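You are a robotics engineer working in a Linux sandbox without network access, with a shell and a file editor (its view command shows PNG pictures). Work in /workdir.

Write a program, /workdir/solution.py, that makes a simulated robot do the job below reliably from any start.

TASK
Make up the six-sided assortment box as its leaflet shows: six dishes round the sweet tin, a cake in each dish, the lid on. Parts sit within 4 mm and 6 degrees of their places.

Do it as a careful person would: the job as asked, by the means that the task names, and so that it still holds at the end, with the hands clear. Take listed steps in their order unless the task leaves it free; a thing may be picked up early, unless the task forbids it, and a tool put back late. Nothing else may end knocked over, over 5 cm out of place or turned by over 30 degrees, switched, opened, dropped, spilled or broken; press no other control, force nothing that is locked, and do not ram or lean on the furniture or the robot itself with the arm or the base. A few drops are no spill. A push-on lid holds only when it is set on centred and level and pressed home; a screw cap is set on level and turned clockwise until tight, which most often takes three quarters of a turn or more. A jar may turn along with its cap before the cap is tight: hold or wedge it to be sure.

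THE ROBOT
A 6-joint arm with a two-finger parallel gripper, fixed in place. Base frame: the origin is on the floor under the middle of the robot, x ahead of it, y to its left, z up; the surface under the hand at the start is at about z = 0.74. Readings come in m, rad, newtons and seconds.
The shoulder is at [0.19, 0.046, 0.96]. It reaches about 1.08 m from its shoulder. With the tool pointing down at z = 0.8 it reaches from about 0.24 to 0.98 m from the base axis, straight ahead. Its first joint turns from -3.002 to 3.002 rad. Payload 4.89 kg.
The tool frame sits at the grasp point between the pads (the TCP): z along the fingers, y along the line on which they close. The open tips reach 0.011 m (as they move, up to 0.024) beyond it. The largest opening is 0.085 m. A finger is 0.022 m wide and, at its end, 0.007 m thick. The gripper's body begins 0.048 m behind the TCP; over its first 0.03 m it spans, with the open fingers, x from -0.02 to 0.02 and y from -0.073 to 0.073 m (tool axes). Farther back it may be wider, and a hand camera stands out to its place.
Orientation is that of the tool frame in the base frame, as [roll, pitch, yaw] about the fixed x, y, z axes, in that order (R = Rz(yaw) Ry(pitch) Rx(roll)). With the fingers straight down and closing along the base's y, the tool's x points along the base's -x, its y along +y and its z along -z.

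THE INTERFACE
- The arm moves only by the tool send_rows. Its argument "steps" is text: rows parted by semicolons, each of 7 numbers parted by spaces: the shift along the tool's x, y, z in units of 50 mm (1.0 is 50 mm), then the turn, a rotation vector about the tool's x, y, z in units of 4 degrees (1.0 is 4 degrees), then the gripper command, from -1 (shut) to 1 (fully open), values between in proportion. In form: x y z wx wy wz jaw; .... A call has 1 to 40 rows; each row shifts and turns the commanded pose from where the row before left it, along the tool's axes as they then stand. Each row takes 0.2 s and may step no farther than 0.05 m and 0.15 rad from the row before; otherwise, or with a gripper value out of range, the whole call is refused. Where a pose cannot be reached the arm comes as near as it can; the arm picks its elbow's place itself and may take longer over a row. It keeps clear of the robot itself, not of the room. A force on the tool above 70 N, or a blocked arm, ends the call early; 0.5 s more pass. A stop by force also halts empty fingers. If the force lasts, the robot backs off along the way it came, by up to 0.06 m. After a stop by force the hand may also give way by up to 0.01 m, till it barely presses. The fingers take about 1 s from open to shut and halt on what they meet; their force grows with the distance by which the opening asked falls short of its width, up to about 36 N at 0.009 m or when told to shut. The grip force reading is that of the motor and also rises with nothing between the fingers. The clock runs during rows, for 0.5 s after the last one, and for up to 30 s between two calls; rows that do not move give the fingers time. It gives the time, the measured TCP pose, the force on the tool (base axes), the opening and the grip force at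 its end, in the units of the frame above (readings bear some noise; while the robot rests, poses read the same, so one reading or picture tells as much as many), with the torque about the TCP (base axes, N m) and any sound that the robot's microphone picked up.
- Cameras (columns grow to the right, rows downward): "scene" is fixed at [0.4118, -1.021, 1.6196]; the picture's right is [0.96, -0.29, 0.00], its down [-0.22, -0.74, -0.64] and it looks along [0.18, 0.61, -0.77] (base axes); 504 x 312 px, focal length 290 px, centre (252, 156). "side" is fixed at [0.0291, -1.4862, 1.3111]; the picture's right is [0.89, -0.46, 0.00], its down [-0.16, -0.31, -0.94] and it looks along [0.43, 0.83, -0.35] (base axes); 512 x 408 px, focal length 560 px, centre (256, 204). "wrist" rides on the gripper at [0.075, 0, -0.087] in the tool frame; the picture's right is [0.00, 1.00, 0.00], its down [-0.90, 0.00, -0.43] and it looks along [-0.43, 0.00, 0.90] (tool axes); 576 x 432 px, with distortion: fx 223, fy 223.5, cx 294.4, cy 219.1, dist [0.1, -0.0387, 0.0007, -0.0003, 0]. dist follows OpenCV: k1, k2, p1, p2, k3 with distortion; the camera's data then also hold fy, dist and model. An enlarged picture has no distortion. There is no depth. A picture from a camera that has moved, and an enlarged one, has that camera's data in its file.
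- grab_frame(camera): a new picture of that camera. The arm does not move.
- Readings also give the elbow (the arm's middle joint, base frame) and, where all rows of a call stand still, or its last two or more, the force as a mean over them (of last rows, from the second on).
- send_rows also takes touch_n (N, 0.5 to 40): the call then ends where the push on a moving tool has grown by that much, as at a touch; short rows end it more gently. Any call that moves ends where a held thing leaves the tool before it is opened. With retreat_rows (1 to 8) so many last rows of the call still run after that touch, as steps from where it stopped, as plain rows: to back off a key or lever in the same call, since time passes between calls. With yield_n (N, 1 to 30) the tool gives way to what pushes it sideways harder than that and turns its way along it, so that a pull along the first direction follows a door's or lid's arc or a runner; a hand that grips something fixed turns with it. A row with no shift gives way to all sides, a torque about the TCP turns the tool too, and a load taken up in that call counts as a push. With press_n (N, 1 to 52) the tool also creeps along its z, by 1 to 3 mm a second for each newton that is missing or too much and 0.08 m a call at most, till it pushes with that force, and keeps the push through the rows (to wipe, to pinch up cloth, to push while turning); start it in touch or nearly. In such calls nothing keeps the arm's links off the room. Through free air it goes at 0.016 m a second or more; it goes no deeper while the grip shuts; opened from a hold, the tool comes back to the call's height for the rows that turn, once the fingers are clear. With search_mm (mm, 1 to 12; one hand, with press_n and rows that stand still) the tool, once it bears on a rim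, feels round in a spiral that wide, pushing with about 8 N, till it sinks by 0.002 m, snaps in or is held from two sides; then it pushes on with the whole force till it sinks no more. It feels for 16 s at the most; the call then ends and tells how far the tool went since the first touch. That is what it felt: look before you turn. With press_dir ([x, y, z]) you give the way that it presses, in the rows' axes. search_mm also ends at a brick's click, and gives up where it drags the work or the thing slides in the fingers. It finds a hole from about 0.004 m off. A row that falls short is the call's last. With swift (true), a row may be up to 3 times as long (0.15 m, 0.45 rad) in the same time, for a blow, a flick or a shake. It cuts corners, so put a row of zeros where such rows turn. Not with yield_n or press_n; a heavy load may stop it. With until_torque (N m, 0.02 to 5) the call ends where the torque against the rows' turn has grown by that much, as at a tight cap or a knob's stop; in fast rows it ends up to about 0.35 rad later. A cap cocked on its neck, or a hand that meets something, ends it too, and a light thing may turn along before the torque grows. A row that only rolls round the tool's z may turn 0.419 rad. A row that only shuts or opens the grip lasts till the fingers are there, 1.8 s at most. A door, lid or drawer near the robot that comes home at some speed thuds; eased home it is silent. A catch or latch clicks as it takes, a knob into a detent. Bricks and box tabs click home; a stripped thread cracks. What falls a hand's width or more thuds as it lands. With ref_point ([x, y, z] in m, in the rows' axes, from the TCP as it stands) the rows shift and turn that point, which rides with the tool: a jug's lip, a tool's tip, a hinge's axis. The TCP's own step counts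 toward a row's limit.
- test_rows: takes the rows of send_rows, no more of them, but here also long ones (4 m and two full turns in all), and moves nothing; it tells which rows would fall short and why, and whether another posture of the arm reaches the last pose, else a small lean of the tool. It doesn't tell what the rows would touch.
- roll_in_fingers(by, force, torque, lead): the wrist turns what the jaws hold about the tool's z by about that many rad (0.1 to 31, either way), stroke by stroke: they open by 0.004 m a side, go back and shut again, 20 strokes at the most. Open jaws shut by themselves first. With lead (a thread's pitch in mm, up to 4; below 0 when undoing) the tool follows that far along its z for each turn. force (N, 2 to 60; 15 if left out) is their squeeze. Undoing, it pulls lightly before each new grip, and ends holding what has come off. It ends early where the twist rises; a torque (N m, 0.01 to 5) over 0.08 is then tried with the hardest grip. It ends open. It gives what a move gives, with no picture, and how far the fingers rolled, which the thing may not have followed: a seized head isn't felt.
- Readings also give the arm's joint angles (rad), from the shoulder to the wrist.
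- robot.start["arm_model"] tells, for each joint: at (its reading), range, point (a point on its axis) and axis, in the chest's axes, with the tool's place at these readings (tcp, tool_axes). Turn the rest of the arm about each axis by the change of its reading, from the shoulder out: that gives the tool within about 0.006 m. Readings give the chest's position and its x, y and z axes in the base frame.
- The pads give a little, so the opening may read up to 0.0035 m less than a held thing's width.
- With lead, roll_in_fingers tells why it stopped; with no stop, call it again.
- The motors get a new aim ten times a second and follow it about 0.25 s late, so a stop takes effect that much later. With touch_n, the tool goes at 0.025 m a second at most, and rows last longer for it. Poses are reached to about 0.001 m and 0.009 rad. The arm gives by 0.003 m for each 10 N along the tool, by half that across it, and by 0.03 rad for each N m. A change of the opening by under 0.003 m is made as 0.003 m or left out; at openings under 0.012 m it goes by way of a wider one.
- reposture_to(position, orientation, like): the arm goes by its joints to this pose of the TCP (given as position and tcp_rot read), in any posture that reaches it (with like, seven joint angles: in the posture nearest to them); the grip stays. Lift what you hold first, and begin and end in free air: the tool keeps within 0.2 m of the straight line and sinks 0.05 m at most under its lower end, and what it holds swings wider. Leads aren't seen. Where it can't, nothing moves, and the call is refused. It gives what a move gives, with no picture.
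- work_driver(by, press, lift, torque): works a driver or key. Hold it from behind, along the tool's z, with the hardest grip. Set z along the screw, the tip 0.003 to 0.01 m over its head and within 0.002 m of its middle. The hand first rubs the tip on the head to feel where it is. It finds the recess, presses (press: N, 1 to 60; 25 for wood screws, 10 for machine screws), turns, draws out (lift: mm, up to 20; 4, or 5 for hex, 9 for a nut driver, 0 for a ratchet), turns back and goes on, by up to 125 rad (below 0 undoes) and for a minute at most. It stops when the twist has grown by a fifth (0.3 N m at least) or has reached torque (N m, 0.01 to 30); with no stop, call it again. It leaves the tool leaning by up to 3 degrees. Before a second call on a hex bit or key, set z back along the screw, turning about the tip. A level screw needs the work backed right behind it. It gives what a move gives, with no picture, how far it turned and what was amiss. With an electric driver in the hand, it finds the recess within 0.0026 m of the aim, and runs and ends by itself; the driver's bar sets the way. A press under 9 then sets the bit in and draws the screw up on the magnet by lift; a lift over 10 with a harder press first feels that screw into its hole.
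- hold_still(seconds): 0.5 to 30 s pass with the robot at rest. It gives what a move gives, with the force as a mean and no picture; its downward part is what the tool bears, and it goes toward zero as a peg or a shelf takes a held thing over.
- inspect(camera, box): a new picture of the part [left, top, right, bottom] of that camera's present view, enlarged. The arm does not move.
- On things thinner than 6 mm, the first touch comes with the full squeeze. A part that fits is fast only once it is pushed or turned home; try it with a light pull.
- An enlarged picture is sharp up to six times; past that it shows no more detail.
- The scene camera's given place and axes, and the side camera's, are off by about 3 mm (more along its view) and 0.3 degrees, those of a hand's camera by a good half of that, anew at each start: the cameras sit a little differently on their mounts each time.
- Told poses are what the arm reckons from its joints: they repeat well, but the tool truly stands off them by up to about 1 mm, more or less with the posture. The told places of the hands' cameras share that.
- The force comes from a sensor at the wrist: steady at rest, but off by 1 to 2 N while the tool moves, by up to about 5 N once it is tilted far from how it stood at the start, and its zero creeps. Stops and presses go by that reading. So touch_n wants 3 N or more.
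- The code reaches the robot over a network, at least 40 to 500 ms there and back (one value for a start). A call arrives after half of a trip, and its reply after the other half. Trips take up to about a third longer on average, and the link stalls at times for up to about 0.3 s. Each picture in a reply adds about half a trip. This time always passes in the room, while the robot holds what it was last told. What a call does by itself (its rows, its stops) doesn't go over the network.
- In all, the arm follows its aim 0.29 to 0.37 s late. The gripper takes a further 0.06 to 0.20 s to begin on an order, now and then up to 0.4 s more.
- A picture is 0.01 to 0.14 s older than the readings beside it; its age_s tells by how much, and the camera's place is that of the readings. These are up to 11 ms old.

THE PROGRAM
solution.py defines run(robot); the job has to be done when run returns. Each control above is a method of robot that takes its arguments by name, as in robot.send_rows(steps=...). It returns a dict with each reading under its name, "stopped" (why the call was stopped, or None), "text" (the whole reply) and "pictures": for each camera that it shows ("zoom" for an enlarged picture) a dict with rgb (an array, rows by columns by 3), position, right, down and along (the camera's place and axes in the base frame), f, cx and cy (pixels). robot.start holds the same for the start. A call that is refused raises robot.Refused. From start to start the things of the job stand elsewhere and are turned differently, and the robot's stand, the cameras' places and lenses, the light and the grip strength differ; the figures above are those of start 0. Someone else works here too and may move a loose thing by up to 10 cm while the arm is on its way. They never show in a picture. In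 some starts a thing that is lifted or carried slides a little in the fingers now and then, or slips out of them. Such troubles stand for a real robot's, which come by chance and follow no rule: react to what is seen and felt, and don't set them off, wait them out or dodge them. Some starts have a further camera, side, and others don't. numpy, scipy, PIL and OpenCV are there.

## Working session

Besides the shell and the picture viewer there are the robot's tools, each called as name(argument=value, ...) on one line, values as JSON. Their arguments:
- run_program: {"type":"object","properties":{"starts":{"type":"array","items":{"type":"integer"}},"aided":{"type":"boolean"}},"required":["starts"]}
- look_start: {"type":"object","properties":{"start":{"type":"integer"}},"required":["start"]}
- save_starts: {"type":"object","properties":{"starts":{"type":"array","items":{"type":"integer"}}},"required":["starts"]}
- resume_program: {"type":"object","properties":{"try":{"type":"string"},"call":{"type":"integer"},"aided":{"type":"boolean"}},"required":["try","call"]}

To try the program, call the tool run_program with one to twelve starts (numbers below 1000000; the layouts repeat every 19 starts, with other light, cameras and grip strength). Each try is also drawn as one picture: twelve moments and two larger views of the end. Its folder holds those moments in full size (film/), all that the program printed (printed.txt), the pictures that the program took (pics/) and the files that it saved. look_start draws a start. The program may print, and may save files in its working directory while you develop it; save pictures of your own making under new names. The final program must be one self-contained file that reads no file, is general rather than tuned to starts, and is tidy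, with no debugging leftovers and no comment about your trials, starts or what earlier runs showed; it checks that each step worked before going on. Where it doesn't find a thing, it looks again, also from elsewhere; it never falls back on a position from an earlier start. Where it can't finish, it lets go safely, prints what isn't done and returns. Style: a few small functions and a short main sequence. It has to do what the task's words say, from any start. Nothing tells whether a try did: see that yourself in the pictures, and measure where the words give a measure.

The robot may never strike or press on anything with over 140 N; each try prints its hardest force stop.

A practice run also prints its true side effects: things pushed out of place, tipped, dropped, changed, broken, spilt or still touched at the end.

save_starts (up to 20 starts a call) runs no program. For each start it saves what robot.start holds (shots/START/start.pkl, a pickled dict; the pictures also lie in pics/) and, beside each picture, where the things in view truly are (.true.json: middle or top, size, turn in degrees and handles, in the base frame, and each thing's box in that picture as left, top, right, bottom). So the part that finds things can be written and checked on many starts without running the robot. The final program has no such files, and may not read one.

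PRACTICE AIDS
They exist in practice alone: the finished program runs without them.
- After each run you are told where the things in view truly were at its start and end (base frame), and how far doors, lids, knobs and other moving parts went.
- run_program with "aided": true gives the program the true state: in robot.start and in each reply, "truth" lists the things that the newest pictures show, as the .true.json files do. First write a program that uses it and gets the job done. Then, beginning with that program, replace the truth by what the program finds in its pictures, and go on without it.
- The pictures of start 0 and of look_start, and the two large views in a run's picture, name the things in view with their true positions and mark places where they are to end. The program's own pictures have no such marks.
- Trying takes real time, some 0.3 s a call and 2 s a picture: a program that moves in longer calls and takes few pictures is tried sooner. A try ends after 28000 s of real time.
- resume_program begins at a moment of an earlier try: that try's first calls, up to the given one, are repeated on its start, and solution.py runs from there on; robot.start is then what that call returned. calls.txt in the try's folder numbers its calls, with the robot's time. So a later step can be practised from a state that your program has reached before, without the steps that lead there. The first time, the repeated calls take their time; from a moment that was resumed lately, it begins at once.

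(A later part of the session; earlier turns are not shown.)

View /workdir/dev/m0.png

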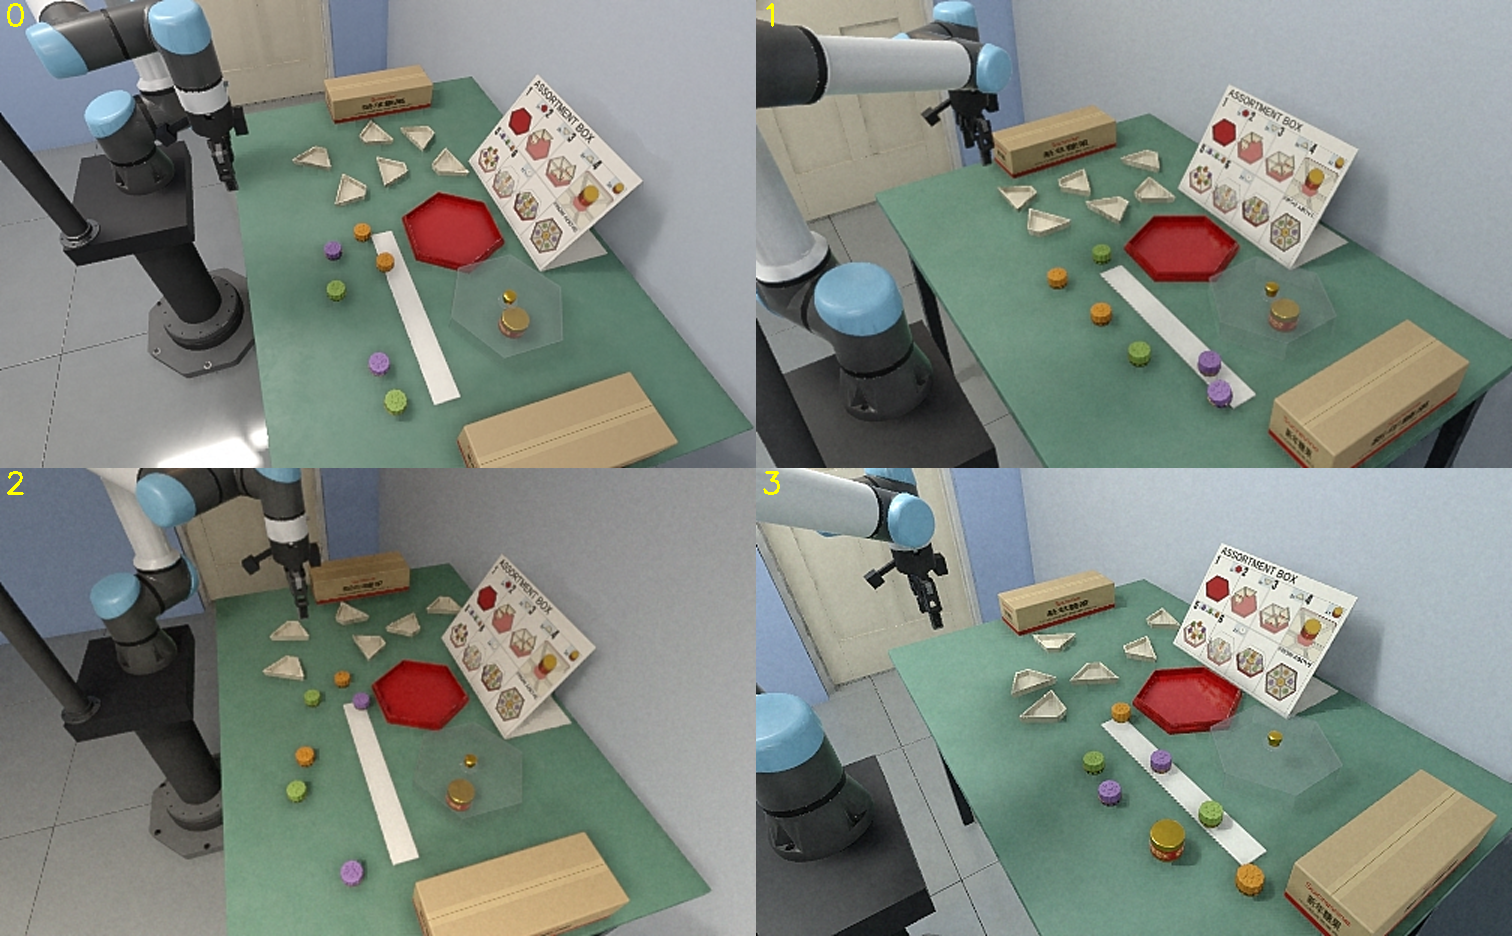

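View /workdir/dev/m1.png

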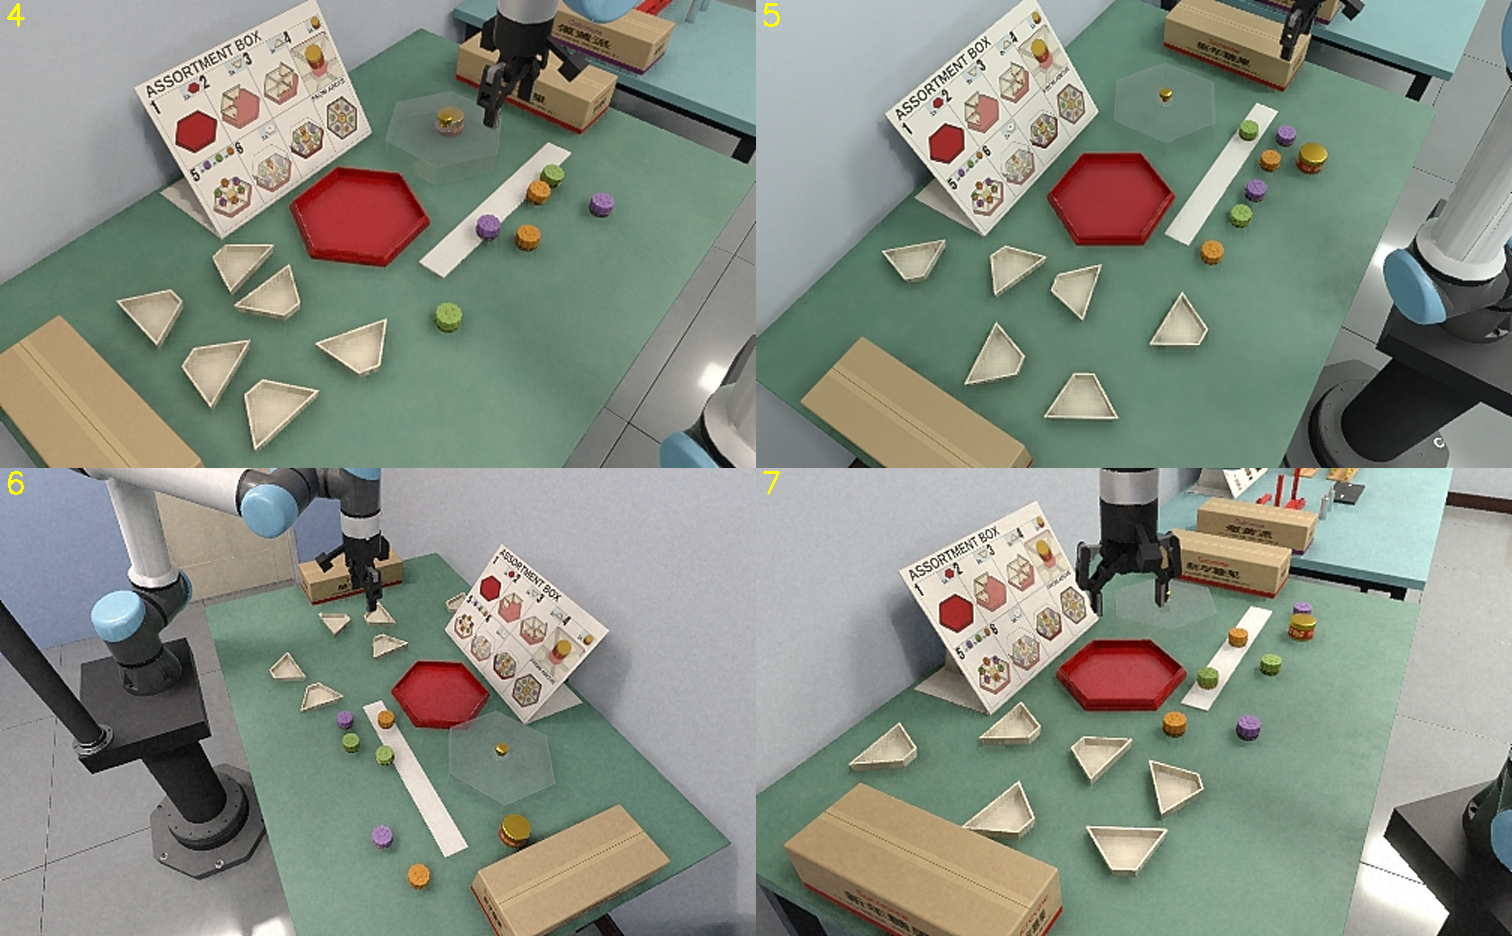

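View /workdir/dev/m2.png

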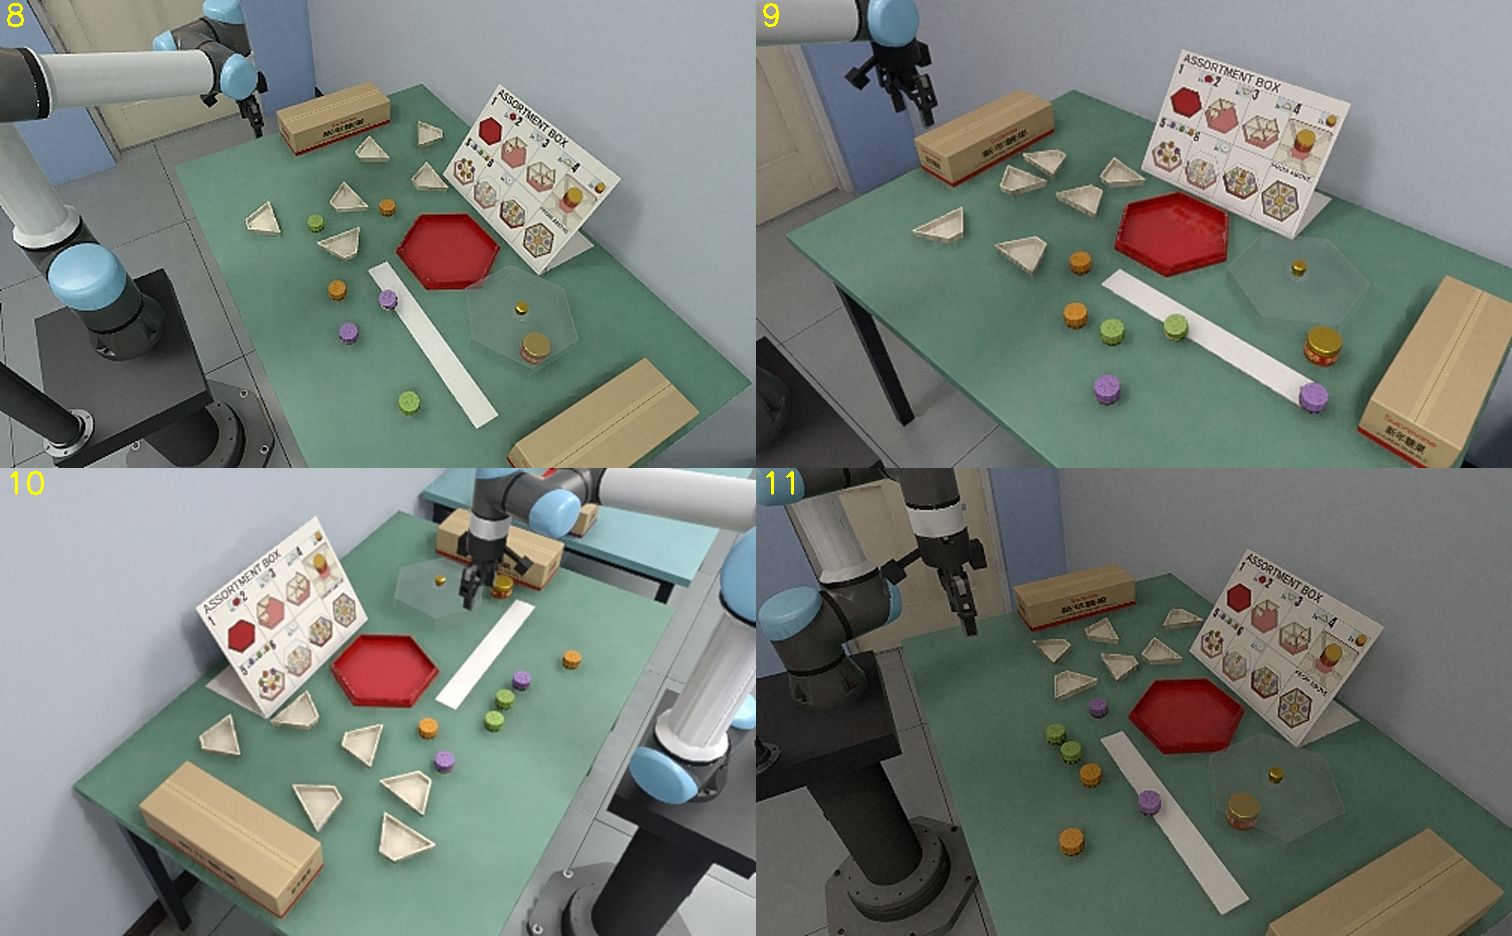

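View /workdir/dev/m3.png

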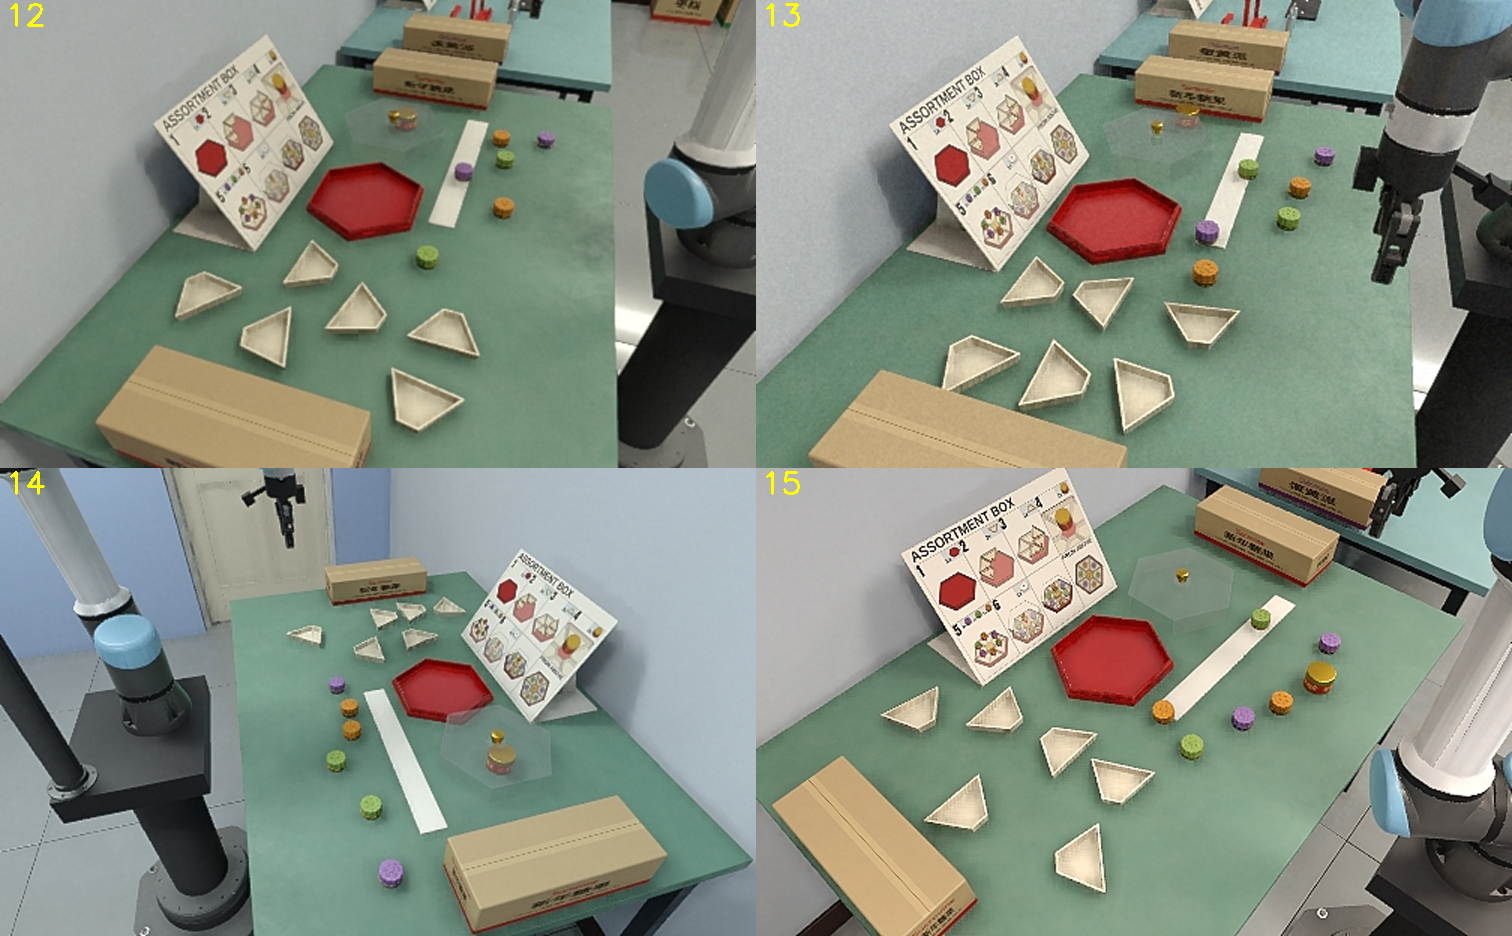

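```bash
cd /workdir; cat > dev/tr.py <<'E'
import json,glob
def truth(s):
    out=[]
    for c in ('scene','side','wrist'):
        try: T=json.load(open(f'/workdir/shots/{s}/pics/000_{c}.true.json'))['things']
        except FileNotFoundError: continue
        for t in T:
            if not any(o['name']==t['name'] and o['centre']==t['centre'] for o in out): out.append(t)
    return out
if __name__=='__main__':
    import numpy as np
    for s in range(19):
        T=truth(s)
        print(s,len(T))
        for n in ('base','lid','tin'):
            for t in T:
                if n in t['name']: print('  ',n,t['centre'],t['size'],t['yaw'],t['tilt'],t['foot_top_z'],[ (k,v) for k,v in t.items() if k not in ('name','centre','size','yaw','tilt','foot_top_z','box')])
        print('   dish',[(t['centre'][0],t['centre'][1],t['yaw']) for t in T if 'dish' in t['name']], set(tuple(t['size']) for t in T if 'dish' in t['name']))
        print('   cake',[(t['name'][0],*t['centre'],t['tilt']) for t in T if 'cake' in t['name']], set(tuple(t['size']) for t in T if 'cake' in t['name']))
E
python3 dev/tr.py
```

```text
0 15
   base [0.811, -0.381, 0.752] [0.273, 0.236, 0.025] -94.0 0 [0.74, 0.765] []
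   lid [0.83, -0.635, 0.778] [0.267, 0.232, 0.076] -60.0 0 [0.74, 0.816] []
   tin [0.83, -0.674, 0.762] [0.058, 0.058, 0.044] -88.0 0 [0.74, 0.784] []
   dish [(0.597, -0.171, 66.0), (0.528, 0.0, 147.0), (0.733, -0.123, 84.0), (0.719, 0.049, -70.0), (0.89, -0.146, -79.0), (0.87, 0.008, 106.0)] {(0.123, 0.076, 0.019)}
   cake [('l', 0.583, -0.328, 0.755, 0), ('m', 0.531, -0.761, 0.755, 0), ('t', 0.497, -0.364, 0.755, 0), ('l', 0.61, -0.439, 0.761, 0), ('m', 0.478, -0.48, 0.755, 0), ('t', 0.522, -0.678, 0.755, 0)] {(0.044, 0.044, 0.03)}
1 15
   base [0.763, 0.089, 0.752] [0.273, 0.236, 0.025] -93.0 0 [0.74, 0.765] []
   lid [0.78, -0.185, 0.778] [0.267, 0.232, 0.076] -60.0 0 [0.74, 0.816] []
   tin [0.783, -0.224, 0.762] [0.058, 0.058, 0.044] -93.0 0 [0.74, 0.784] []
   dish [(0.531, 0.35, -59.0), (0.545, 0.501, 90.0), (0.716, 0.319, 103.0), (0.689, 0.478, -112.0), (0.834, 0.323, -91.0), (0.928, 0.479, 118.0)] {(0.123, 0.076, 0.019)}
   cake [('l', 0.462, 0.142, 0.755, 0), ('m', 0.485, -0.144, 0.755, 0), ('t', 0.576, -0.241, 0.761, 0), ('l', 0.482, -0.009, 0.755, 0), ('m', 0.587, 0.163, 0.755, 0), ('t', 0.547, -0.307, 0.76, 16)] {(0.044, 0.044, 0.03)}
2 16
   base [0.766, -0.304, 0.752] [0.273, 0.236, 0.025] -88.0 0 [0.74, 0.765] []
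   lid [0.78, -0.585, 0.778] [0.267, 0.232, 0.076] -60.0 0 [0.74, 0.816] []
   tin [0.739, -0.636, 0.762] [0.058, 0.058, 0.044] -68.0 0 [0.74, 0.784] []
   dish [(0.431, -0.099, 153.0), (0.464, 0.072, 165.0), (0.693, -0.071, 100.0), (0.656, 0.1, -56.0), (0.83, -0.015, 24.0), (0.991, 0.067, 159.0)] {(0.123, 0.076, 0.019)}
   cake [('l', 0.573, -0.2, 0.755, 0), ('m', 0.395, -0.523, 0.755, 0), ('t', 0.601, -0.302, 0.761, 0), ('l', 0.429, -0.435, 0.755, 0), ('m', 0.478, -0.248, 0.755, 0), ('t', 0.471, -0.733, 0.755, 0), ('c', 0.582, -0.51, 0.743, 0)] {(0.044, 0.044, 0.03), (0.45, 0.056, 0.006)}
3 15
   base [0.827, -0.025, 0.752] [0.273, 0.236, 0.025] -87.0 0 [0.74, 0.765] []
   lid [0.83, -0.285, 0.778] [0.267, 0.232, 0.076] -60.0 0 [0.74, 0.816] []
   tin [0.524, -0.331, 0.762] [0.058, 0.058, 0.044] 42.0 0 [0.74, 0.784] []
   dish [(0.527, 0.121, 26.0), (0.54, 0.262, 179.0), (0.695, 0.196, 150.0), (0.68, 0.395, -30.0), (0.855, 0.226, -115.0), (1.013, 0.332, -101.0)] {(0.123, 0.076, 0.019)}
   cake [('l', 0.654, 0.007, 0.761, 0), ('m', 0.624, -0.33, 0.761, 0), ('t', 0.632, -0.172, 0.761, 0), ('l', 0.589, -0.461, 0.755, 0), ('m', 0.522, -0.092, 0.755, 0), ('t', 0.504, -0.18, 0.755, 0)] {(0.044, 0.044, 0.03)}
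4 16
   base [0.819, -0.053, 0.752] [0.273, 0.236, 0.025] -88.0 0 [0.74, 0.765] []
   lid [0.83, -0.335, 0.778] [0.267, 0.232, 0.076] -60.0 0 [0.74, 0.816] []
   tin [0.85, -0.383, 0.762] [0.058, 0.058, 0.044] -81.0 0 [0.74, 0.784] []
   dish [(0.61, 0.175, -116.0), (0.648, 0.328, 89.0), (0.784, 0.189, -92.0), (0.766, 0.346, 111.0), (0.901, 0.181, 101.0), (0.915, 0.336, -3.0)] {(0.123, 0.076, 0.019)}
   cake [('l', 0.588, -0.317, 0.758, 10), ('m', 0.592, -0.377, 0.759, 12), ('t', 0.607, -0.173, 0.761, 0), ('l', 0.54, -0.203, 0.755, 0), ('m', 0.544, 0.034, 0.755, 0), ('t', 0.479, -0.37, 0.755, 0), ('c', 0.632, -0.26, 0.743, 0)] {(0.044, 0.044, 0.03), (0.45, 0.056, 0.006)}
5 16
   base [0.752, 0.093, 0.752] [0.273, 0.236, 0.025] -88.0 0 [0.74, 0.765] []
   lid [0.78, -0.185, 0.778] [0.267, 0.232, 0.076] -60.0 0 [0.74, 0.816] []
   tin [0.428, -0.216, 0.762] [0.058, 0.058, 0.044] 95.0 0 [0.74, 0.784] []
   dish [(0.472, 0.282, -90.0), (0.559, 0.481, 30.0), (0.691, 0.318, 107.0), (0.718, 0.502, -77.0), (0.827, 0.339, 74.0), (0.987, 0.433, -136.0)] {(0.123, 0.076, 0.019)}
   cake [('l', 0.504, 0.112, 0.755, 0), ('m', 0.582, -0.224, 0.761, 0), ('t', 0.496, -0.077, 0.755, 0), ('l', 0.504, -0.17, 0.755, 0), ('m', 0.494, 0.001, 0.755, 0), ('t', 0.504, -0.258, 0.755, 0), ('c', 0.582, -0.11, 0.743, 0)] {(0.044, 0.044, 0.03), (0.45, 0.056, 0.006)}
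6 16
   base [0.768, -0.329, 0.752] [0.273, 0.236, 0.025] -87.0 0 [0.74, 0.765] []
   lid [0.78, -0.585, 0.778] [0.267, 0.232, 0.076] -60.0 0 [0.74, 0.816] []
   tin [0.71, -0.749, 0.762] [0.058, 0.058, 0.044] -56.0 0 [0.74, 0.784] []
   dish [(0.455, -0.205, -179.0), (0.614, 0.078, 96.0), (0.708, -0.085, -172.0), (0.74, 0.049, -87.0), (0.398, -0.074, -82.0), (1.017, -0.003, -103.0)] {(0.123, 0.076, 0.019)}
   cake [('l', 0.587, -0.364, 0.761, 0), ('m', 0.54, -0.463, 0.759, 11), ('t', 0.491, -0.318, 0.755, 0), ('l', 0.483, -0.75, 0.755, 0), ('m', 0.479, -0.393, 0.755, 0), ('t', 0.451, -0.647, 0.755, 0), ('c', 0.582, -0.51, 0.743, 0)] {(0.044, 0.044, 0.03), (0.45, 0.056, 0.006)}
7 15
   base [0.691, 0.38, 0.752] [0.273, 0.236, 0.025] -48.0 0 [0.74, 0.765] []
   lid [0.895, 0.208, 0.778] [0.267, 0.232, 0.076] -15.0 0 [0.74, 0.816] []
   tin [0.722, -0.063, 0.762] [0.058, 0.058, 0.044] -159.0 0 [0.74, 0.784] []
   dish [(0.345, 0.393, -11.0), (0.247, 0.514, -111.0), (0.465, 0.499, 127.0), (0.365, 0.663, -54.0), (0.575, 0.614, -46.0), (0.58, 0.83, -42.0)] {(0.123, 0.076, 0.019)}
   cake [('l', 0.492, 0.341, 0.755, 0), ('m', 0.614, 0.075, 0.755, 0), ('t', 0.441, 0.217, 0.755, 0), ('l', 0.728, 0.095, 0.761, 0), ('m', 0.603, 0.225, 0.761, 0), ('t', 0.801, -0.114, 0.755, 0)] {(0.044, 0.044, 0.03)}
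8 16
   base [0.816, -0.133, 0.752] [0.273, 0.236, 0.025] -88.0 0 [0.74, 0.765] []
   lid [0.83, -0.385, 0.778] [0.267, 0.232, 0.076] -60.0 0 [0.74, 0.816] []
   tin [0.814, -0.462, 0.762] [0.058, 0.058, 0.044] -53.0 0 [0.74, 0.784] []
   dish [(0.66, 0.152, -84.0), (0.427, 0.194, -97.0), (0.585, 0.007, -3.0), (0.82, 0.3, -89.0), (0.905, 0.11, -93.0), (1.032, 0.279, 57.0)] {(0.123, 0.076, 0.019)}
   cake [('l', 0.75, 0.067, 0.755, 0), ('m', 0.511, -0.427, 0.755, 0), ('t', 0.477, -0.224, 0.755, 0), ('l', 0.507, -0.108, 0.755, 0), ('m', 0.552, 0.112, 0.755, 0), ('t', 0.599, -0.195, 0.76, 17)] {(0.044, 0.044, 0.03)}
9 16
   base [0.87, -0.201, 0.752] [0.273, 0.236, 0.025] -89.0 0 [0.74, 0.765] []
   lid [0.88, -0.485, 0.778] [0.267, 0.232, 0.076] -60.0 0 [0.74, 0.816] []
   tin [0.773, -0.594, 0.762] [0.058, 0.058, 0.044] -121.0 0 [0.74, 0.784] []
   dish [(0.622, -0.008, 88.0), (0.56, 0.179, -7.0), (0.836, 0.025, 91.0), (0.773, 0.195, -83.0), (0.948, 0.029, -101.0), (0.893, 0.204, 84.0)] {(0.123, 0.076, 0.019)}
   cake [('l', 0.555, -0.212, 0.755, 0), ('m', 0.648, -0.373, 0.76, 16), ('t', 0.472, -0.363, 0.755, 0), ('l', 0.663, -0.121, 0.755, 0), ('m', 0.569, -0.29, 0.755, 0), ('t', 0.668, -0.63, 0.761, 0)] {(0.044, 0.044, 0.03)}
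10 16
   base [0.763, 0.049, 0.752] [0.273, 0.236, 0.025] -89.0 0 [0.74, 0.765] []
   lid [0.792, -0.269, 0.778] [0.267, 0.232, 0.076] -65.0 0 [0.74, 0.816] []
   tin [0.661, -0.388, 0.762] [0.058, 0.058, 0.044] -104.0 0 [0.74, 0.784] []
   dish [(0.518, 0.314, -10.0), (0.474, 0.44, 177.0), (0.678, 0.276, 111.0), (0.658, 0.445, -28.0), (0.838, 0.282, -95.0), (0.946, 0.442, 142.0)] {(0.123, 0.076, 0.019)}
   cake [('l', 0.573, 0.159, 0.755, 0), ('m', 0.469, -0.017, 0.755, 0), ('t', 0.497, 0.22, 0.755, 0), ('l', 0.389, -0.231, 0.755, 0), ('m', 0.459, 0.058, 0.755, 0), ('t', 0.462, -0.096, 0.755, 0), ('c', 0.582, -0.16, 0.743, 0)] {(0.044, 0.044, 0.03), (0.45, 0.056, 0.006)}
11 15
   base [0.767, -0.408, 0.752] [0.273, 0.236, 0.025] -85.0 0 [0.74, 0.765] []
   lid [0.78, -0.685, 0.778] [0.267, 0.232, 0.076] -60.0 0 [0.74, 0.816] []
   tin [0.698, -0.699, 0.762] [0.058, 0.058, 0.044] -114.0 0 [0.74, 0.784] []
   dish [(0.569, -0.175, -171.0), (0.595, -0.018, 97.0), (0.72, -0.17, 84.0), (0.736, 0.0, -100.0), (0.825, -0.171, -83.0), (0.98, -0.042, 165.0)] {(0.123, 0.076, 0.019)}
   cake [('l', 0.489, -0.479, 0.755, 0), ('m', 0.479, -0.402, 0.755, 0), ('t', 0.591, -0.3, 0.755, 0), ('l', 0.395, -0.604, 0.755, 0), ('m', 0.471, -0.336, 0.755, 0), ('t', 0.556, -0.599, 0.761, 0)] {(0.044, 0.044, 0.03)}
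12 16
   base [0.759, 0.036, 0.752] [0.273, 0.236, 0.025] -87.0 0 [0.74, 0.765] []
   lid [0.78, -0.235, 0.778] [0.267, 0.232, 0.076] -60.0 0 [0.74, 0.816] []
   tin [0.765, -0.302, 0.762] [0.058, 0.058, 0.044] -121.0 0 [0.74, 0.784] []
   dish [(0.508, 0.334, -1.0), (0.521, 0.485, 172.0), (0.952, 0.389, 52.0), (0.656, 0.349, -102.0), (0.779, 0.27, -92.0), (0.795, 0.448, 110.0)] {(0.123, 0.076, 0.019)}
   cake [('l', 0.509, -0.3, 0.755, 0), ('m', 0.486, -0.207, 0.755, 0), ('t', 0.571, -0.117, 0.761, 0), ('l', 0.464, -0.021, 0.755, 0), ('m', 0.584, 0.178, 0.755, 0), ('t', 0.399, -0.331, 0.755, 0), ('c', 0.582, -0.16, 0.743, 0)] {(0.044, 0.044, 0.03), (0.45, 0.056, 0.006)}
13 15
   base [0.775, 0.099, 0.752] [0.273, 0.236, 0.025] -88.0 0 [0.74, 0.765] []
   lid [0.78, -0.185, 0.778] [0.267, 0.232, 0.076] -60.0 0 [0.74, 0.816] []
   tin [0.749, -0.34, 0.762] [0.058, 0.058, 0.044] -72.0 0 [0.74, 0.784] []
   dish [(0.548, 0.327, -170.0), (0.591, 0.472, -63.0), (0.723, 0.319, 86.0), (0.711, 0.492, -88.0), (0.827, 0.327, -91.0), (0.852, 0.502, 55.0)] {(0.123, 0.076, 0.019)}
   cake [('l', 0.57, 0.206, 0.755, 0), ('m', 0.454, -0.001, 0.755, 0), ('t', 0.592, 0.1, 0.761, 0), ('l', 0.446, -0.119, 0.755, 0), ('m', 0.56, -0.147, 0.761, 0), ('t', 0.408, -0.267, 0.755, 0)] {(0.044, 0.044, 0.03)}
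14 15
   base [0.756, -0.033, 0.752] [0.273, 0.236, 0.025] -90.0 0 [0.74, 0.765] []
   lid [0.78, -0.285, 0.778] [0.267, 0.232, 0.076] -60.0 0 [0.74, 0.816] []
   tin [0.781, -0.314, 0.762] [0.058, 0.058, 0.044] -106.0 0 [0.74, 0.784] []
   dish [(0.611, 0.193, -94.0), (0.464, 0.33, 137.0), (0.928, 0.365, -74.0), (0.715, 0.362, 87.0), (0.769, 0.223, -160.0), (0.819, 0.38, 93.0)] {(0.123, 0.076, 0.019)}
   cake [('l', 0.502, -0.049, 0.755, 0), ('m', 0.434, -0.216, 0.755, 0), ('t', 0.491, 0.051, 0.755, 0), ('l', 0.49, -0.129, 0.755, 0), ('m', 0.476, -0.357, 0.755, 0), ('t', 0.472, -0.504, 0.755, 0)] {(0.044, 0.044, 0.03)}
15 16
   base [0.815, 0.027, 0.752] [0.273, 0.236, 0.025] -88.0 0 [0.74, 0.765] []
   lid [0.83, -0.235, 0.778] [0.267, 0.232, 0.076] -60.0 0 [0.74, 0.816] []
   tin [0.442, -0.202, 0.762] [0.058, 0.058, 0.044] -83.0 0 [0.74, 0.784] []
   dish [(0.592, 0.255, -154.0), (0.542, 0.405, 139.0), (0.731, 0.261, 91.0), (0.757, 0.468, -89.0), (0.869, 0.287, -85.0), (1.0, 0.394, -102.0)] {(0.123, 0.076, 0.019)}
   cake [('l', 0.469, -0.099, 0.755, 0), ('m', 0.632, -0.274, 0.761, 0), ('t', 0.504, -0.017, 0.755, 0), ('l', 0.63, 0.075, 0.759, 13), ('m', 0.539, 0.103, 0.755, 0), ('t', 0.478, -0.313, 0.755, 0), ('c', 0.632, -0.16, 0.743, 0)] {(0.044, 0.044, 0.03), (0.45, 0.056, 0.006)}
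16 16
   base [0.774, -0.315, 0.752] [0.273, 0.236, 0.025] -90.0 0 [0.74, 0.765] []
   lid [0.78, -0.585, 0.778] [0.267, 0.232, 0.076] -60.0 0 [0.74, 0.816] []
   tin [0.73, -0.634, 0.762] [0.058, 0.058, 0.044] -94.0 0 [0.74, 0.784] []
   dish [(0.482, 0.016, -95.0), (0.592, -0.008, -85.0), (0.708, -0.076, 73.0), (0.714, 0.087, -102.0), (0.856, -0.055, -86.0), (0.923, 0.117, 123.0)] {(0.123, 0.076, 0.019)}
   cake [('l', 0.565, -0.144, 0.755, 0), ('m', 0.449, -0.34, 0.755, 0), ('t', 0.506, -0.229, 0.755, 0), ('l', 0.549, -0.349, 0.76, 17), ('m', 0.572, -0.623, 0.761, 0), ('t', 0.543, -0.702, 0.759, 13), ('c', 0.582, -0.51, 0.743, 0)] {(0.044, 0.044, 0.03), (0.45, 0.056, 0.006)}
17 15
   base [0.757, -0.12, 0.752] [0.273, 0.236, 0.025] -94.0 0 [0.74, 0.765] []
   lid [0.78, -0.385, 0.778] [0.267, 0.232, 0.076] -60.0 0 [0.74, 0.816] []
   tin [0.493, -0.564, 0.762] [0.058, 0.058, 0.044] 31.0 0 [0.74, 0.784] []
   dish [(0.545, 0.137, -10.0), (0.465, 0.288, 133.0), (0.697, 0.147, 104.0), (0.687, 0.32, -180.0), (0.843, 0.132, -93.0), (0.881, 0.294, -155.0)] {(0.123, 0.076, 0.019)}
   cake [('l', 0.575, -0.088, 0.761, 0), ('m', 0.509, -0.175, 0.755, 0), ('t', 0.582, 0.041, 0.755, 0), ('l', 0.462, -0.245, 0.755, 0), ('m', 0.449, -0.012, 0.755, 0), ('t', 0.49, -0.355, 0.755, 0)] {(0.044, 0.044, 0.03)}
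18 15
   base [0.768, -0.408, 0.752] [0.273, 0.236, 0.025] -87.0 0 [0.74, 0.765] []
   lid [0.779, -0.701, 0.778] [0.267, 0.232, 0.076] -61.0 0 [0.74, 0.816] []
   tin [0.774, -0.705, 0.762] [0.058, 0.058, 0.044] -104.0 0 [0.74, 0.784] []
   dish [(0.447, -0.235, 135.0), (0.708, 0.0, 127.0), (0.659, -0.181, 81.0), (0.506, 0.018, -84.0), (0.834, -0.159, -90.0), (0.939, -0.058, 83.0)] {(0.123, 0.076, 0.019)}
   cake [('l', 0.572, -0.496, 0.761, 0), ('m', 0.487, -0.841, 0.755, 0), ('t', 0.471, -0.386, 0.755, 0), ('l', 0.565, -0.656, 0.761, 0), ('m', 0.549, -0.58, 0.76, 18), ('t', 0.411, -0.624, 0.755, 0)] {(0.044, 0.044, 0.03)}
```

```bash
cd /workdir; cat > solution.py <<'E'
import numpy as np, cv2, json
def run(robot):
    for t in robot.start.get('truth',[]): print(t)
    r=robot.inspect(camera='scene', box=[80,0,260,160])
    print(r['text']); print({k:(v if k!='rgb' else v.shape) for k,v in r['pictures']['zoom'].items()})
    r=robot.inspect(camera='scene', box=[90,20,180,100])
    r=robot.inspect(camera='scene', box=[160,0,250,80])
    r=robot.inspect(camera='scene', box=[120,80,210,160])
    r=robot.inspect(camera='scene', box=[180,50,260,120])
    r=robot.inspect(camera='scene', box=[190,100,290,180])
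    r=robot.inspect(camera='scene', box=[250,50,350,130])
    r=robot.inspect(camera='scene', box=[130,150,220,220])
    r=robot.inspect(camera='scene', box=[310,100,400,170])
    r=robot.inspect(camera='wrist', box=[200,200,400,350])
    print(r['text']); print({k:(v if k!='rgb' else v.shape) for k,v in r['pictures']['zoom'].items()})
    r=robot.inspect(camera='wrist', box=[0,0,576,432])
    print(r['text']); print({k:(v if k!='rgb' else v.shape) for k,v in r['pictures']['zoom'].items()})
    r=robot.send_rows(steps='0 0 0 0 0 0 1; 0 0 0 0 0 0 1')
    print(r['text']); print(r.keys(), r['pictures'].keys())
E
```

```text
(no output)
```

run_program(starts=[4], aided=true)

```text
start 4: the program ran to its end; ended at 5 s after 12 calls; force stops 0; side effects: none; picture: runs/002_start4/film.png
truly, at the start (base frame, m): assortment box base middle [0.819, -0.053, 0.752], turned -88.0 degrees; wedge dish middle [0.61, 0.175, 0.749], turned -116.0 degrees; wedge dish middle [0.648, 0.328, 0.749], turned 89.0 degrees; wedge dish middle [0.784, 0.189, 0.749], turned -92.0 degrees; wedge dish middle [0.766, 0.346, 0.749], turned 111.0 degrees; wedge dish middle [0.901, 0.181, 0.749], turned 101.0 degrees; wedge dish middle [0.915, 0.336, 0.749], turned -3.0 degrees; lotus cake middle [0.588, -0.317, 0.758], turned 86.0 degrees; mung bean cake middle [0.592, -0.377, 0.759], turned -90.0 degrees; taro cake middle [0.607, -0.173, 0.761], turned -2.0 degrees; lotus cake middle [0.54, -0.203, 0.755], turned 115.0 degrees; mung bean cake middle [0.544, 0.034, 0.755], turned -130.0 degrees; taro cake middle [0.479, -0.37, 0.755], turned 155.0 degrees; round sweet tin middle [0.85, -0.383, 0.762], turned -81.0 degrees; assortment box lid middle [0.83,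 -0.335, 0.778], turned -60.0 degrees; cake board middle [0.632, -0.26, 0.743], turned -90.0 degrees
truly, at the end (base frame, m): assortment box base middle [0.819, -0.053, 0.752], turned -88.0 degrees; wedge dish middle [0.61, 0.175, 0.749], turned -116.0 degrees; wedge dish middle [0.648, 0.328, 0.749], turned 89.0 degrees; wedge dish middle [0.784, 0.189, 0.749], turned -92.0 degrees; wedge dish middle [0.766, 0.346, 0.749], turned 111.0 degrees; wedge dish middle [0.901, 0.181, 0.749], turned 101.0 degrees; wedge dish middle [0.915, 0.336, 0.749], turned -3.0 degrees; lotus cake middle [0.588, -0.317, 0.758], turned 86.0 degrees; mung bean cake middle [0.592, -0.377, 0.759], turned -90.0 degrees; taro cake middle [0.607, -0.173, 0.761], turned -2.0 degrees; lotus cake middle [0.54, -0.203, 0.755], turned 115.0 degrees; mung bean cake middle [0.544, 0.034, 0.755], turned -130.0 degrees; taro cake middle [0.479, -0.37, 0.755], turned 155.0 degrees; round sweet tin middle [0.85, -0.383, 0.762], turned -81.0 degrees; assortment box lid middle [0.83, -0.335, 0.778], turned -60.0 degrees; cake board middle [0.632, -0.26, 0.743], turned -90.0 degrees
 cake', 'centre': [0.54, -0.203, 0.755], 'size': [0.044, 0.044, 0.03], 'yaw': 115.0, 'tilt': 0, 'foot_top_z': [0.74, 0.77]}
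{'name': 'mung bean cake', 'centre': [0.544, 0.034, 0.755], 'size': [0.044, 0.044, 0.03], 'yaw': -130.0, 'tilt': 0, 'foot_top_z': [0.74, 0.77]}
{'name': 'taro cake', 'centre': [0.479, -0.37, 0.755], 'size': [0.044, 0.044, 0.03], 'yaw': 155.0, 'tilt': 0, 'foot_top_z': [0.74, 0.77]}
{'name': 'round sweet tin', 'centre': [0.85, -0.383, 0.762], 'size': [0.058, 0.058, 0.044], 'yaw': -81.0, 'tilt': 0, 'foot_top_z': [0.74, 0.784]}
{'name': 'assortment box lid', 'centre': [0.83, -0.335, 0.778], 'size': [0.267, 0.232, 0.076], 'yaw': -60.0, 'tilt': 0, 'foot_top_z': [0.74, 0.816]}
{'name': 'cake board', 'centre': [0.632, -0.26, 0.743], 'size': [0.45, 0.056, 0.006], 'yaw': -90.0, 'tilt': 0, 'foot_top_z': [0.74, 0.746]}
1.95 times; it has an f, cx and cy of its own
{'position': array([0.2418, 0.5559, 1.584 ]), 'right': array([-0.7503, -0.6611,  0.    ]), 'down': array([-0.4843,  0.5496, -0.6807]), 'along': array([ 0.4501, -0.5107, -0.7325]), 'f': 803.7, 'cx': 411.9, 'cy': 304.2, 'age_s': 0.085, 'rgb': (312, 504, 3)}
2.93 times; it has an f, cx and cy of its own
{'position': array([ 0.5217, -0.1473,  1.1346]), 'right': array([-4.e-04,  1.e+00, -5.e-04]), 'down': array([9.025e-01, 6.000e-04, 4.307e-01]), 'along': array([ 4.307e-01, -3.000e-04, -9.025e-01]), 'f': 654.0, 'cx': 272.2, 'cy': 59.4, 'age_s': 0.042, 'rgb': (435, 576, 3)}
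0.98 times; it has an f, cx and cy of its own
{'position': array([ 0.5217, -0.1473,  1.1346]), 'right': array([-4.e-04,  1.e+00, -6.e-04]), 'down': array([9.025e-01, 6.000e-04, 4.307e-01]), 'along': array([ 4.307e-01, -3.000e-04, -9.025e-01]), 'f': 218.1, 'cx': 300.5, 'cy': 224.7, 'age_s': 0.032, 'rgb': (435, 576, 3)}
t: 4.6
position: [0.5967, -0.1461, 1.047]
tcp_rot: [-3.142, 0.0, -3.141]
ft_force: [-0.1, -0.1, -0.2]
mean force: [-0.07, -0.06, -0.11]
torque: [0.02, -0.01, 0.0]
finger_gap: 0.0853
finger_force: 0.0
joint angles: [-0.51, 0.138, 0.0, 1.669, 1.808, 1.571, -0.51]
elbow: [0.1152, -0.022, 1.381]
joints allow a turn about the tool's z of: [3.491, -2.443]
chest position: [-0.0001, 0.0001, 0.96]
chest axes: [[1.0, 0.0, 0.0], [0.0, 1.0, 0.0], [0.0, 0.0, 1.0]]
dict_keys(['stopped', 'text', 't', 'position', 'tcp_rot', 'ft_force', 'mean force', 'torque', 'finger_gap', 'finger_force', 'joint angles', 'elbow', "joints allow a turn about the tool's z of", 'chest position', 'chest axes', 'truth', 'pictures']) dict_keys([])
```

look_start(start=4)

```text
t: 0.0
position: [0.5967, -0.1461, 1.047]
tcp_rot: [-3.142, 0.0, -3.141]
ft_force: [0.0, 0.0, 0.0]
torque: [0.0, 0.0, 0.0]
finger_gap: 0.0853
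finger_force: 0.1
joint angles: [-0.51, 0.138, 0.0, 1.669, 1.808, 1.571, -0.51]
elbow: [0.1152, -0.022, 1.381]
chest position: [-0.0001, 0.0001, 0.96]
chest axes: [[1.0, 0.0, 0.0], [0.0, 1.0, 0.0], [0.0, 0.0, 1.0]]
pictures: runs/003_start4/pics/000_scene.png, runs/003_start4/pics/000_wrist.png, runs/003_start4/pics/000_side.png
```

```bash
cd /workdir; ls -R runs/002_start4; cat runs/002_start4/calls.txt; cd runs/002_start4/pics; python3 -c "
import cv2,numpy as np,glob
f=sorted(glob.glob('*zoom*.png'));print(f)
ims=[cv2.imread(x) for x in f[:9]]
m=np.vstack([np.hstack(ims[k:k+3]) for k in (0,3,6)])
cv2.imwrite('/workdir/dev/z.png',m)
"
```

```text
runs/002_start4:
calls.txt
film
film.png
pics
printed.txt
solution.py

runs/002_start4/film:
00_0s.png
01_0s.png
02_0s.png
03_0s.png
04_0s.png
05_0s.png
06_5s.png
07_5s.png
08_5s.png
09_5s.png
10_5s.png
11_5s.png

runs/002_start4/pics:
000_scene.json
000_scene.png
000_side.json
000_side.png
000_wrist.json
000_wrist.png
001_zoom.json
001_zoom.png
002_zoom.json
002_zoom.png
003_zoom.json
003_zoom.png
004_zoom.json
004_zoom.png
005_zoom.json
005_zoom.png
006_zoom.json
006_zoom.png
007_zoom.json
007_zoom.png
008_zoom.json
008_zoom.png
009_zoom.json
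009_zoom.png
010_zoom.json
010_zoom.png
011_zoom.json
011_zoom.png
1 0.1 s inspect
2 0.5 s inspect
3 0.8 s inspect
4 1.1 s inspect
5 1.4 s inspect
6 1.7 s inspect
7 2.0 s inspect
8 2.3 s inspect
9 2.6 s inspect
10 2.9 s inspect
11 3.2 s inspect
12 4.6 s send_rows
['001_zoom.png', '002_zoom.png', '003_zoom.png', '004_zoom.png', '005_zoom.png', '006_zoom.png', '007_zoom.png', '008_zoom.png', '009_zoom.png', '010_zoom.png', '011_zoom.png']
```

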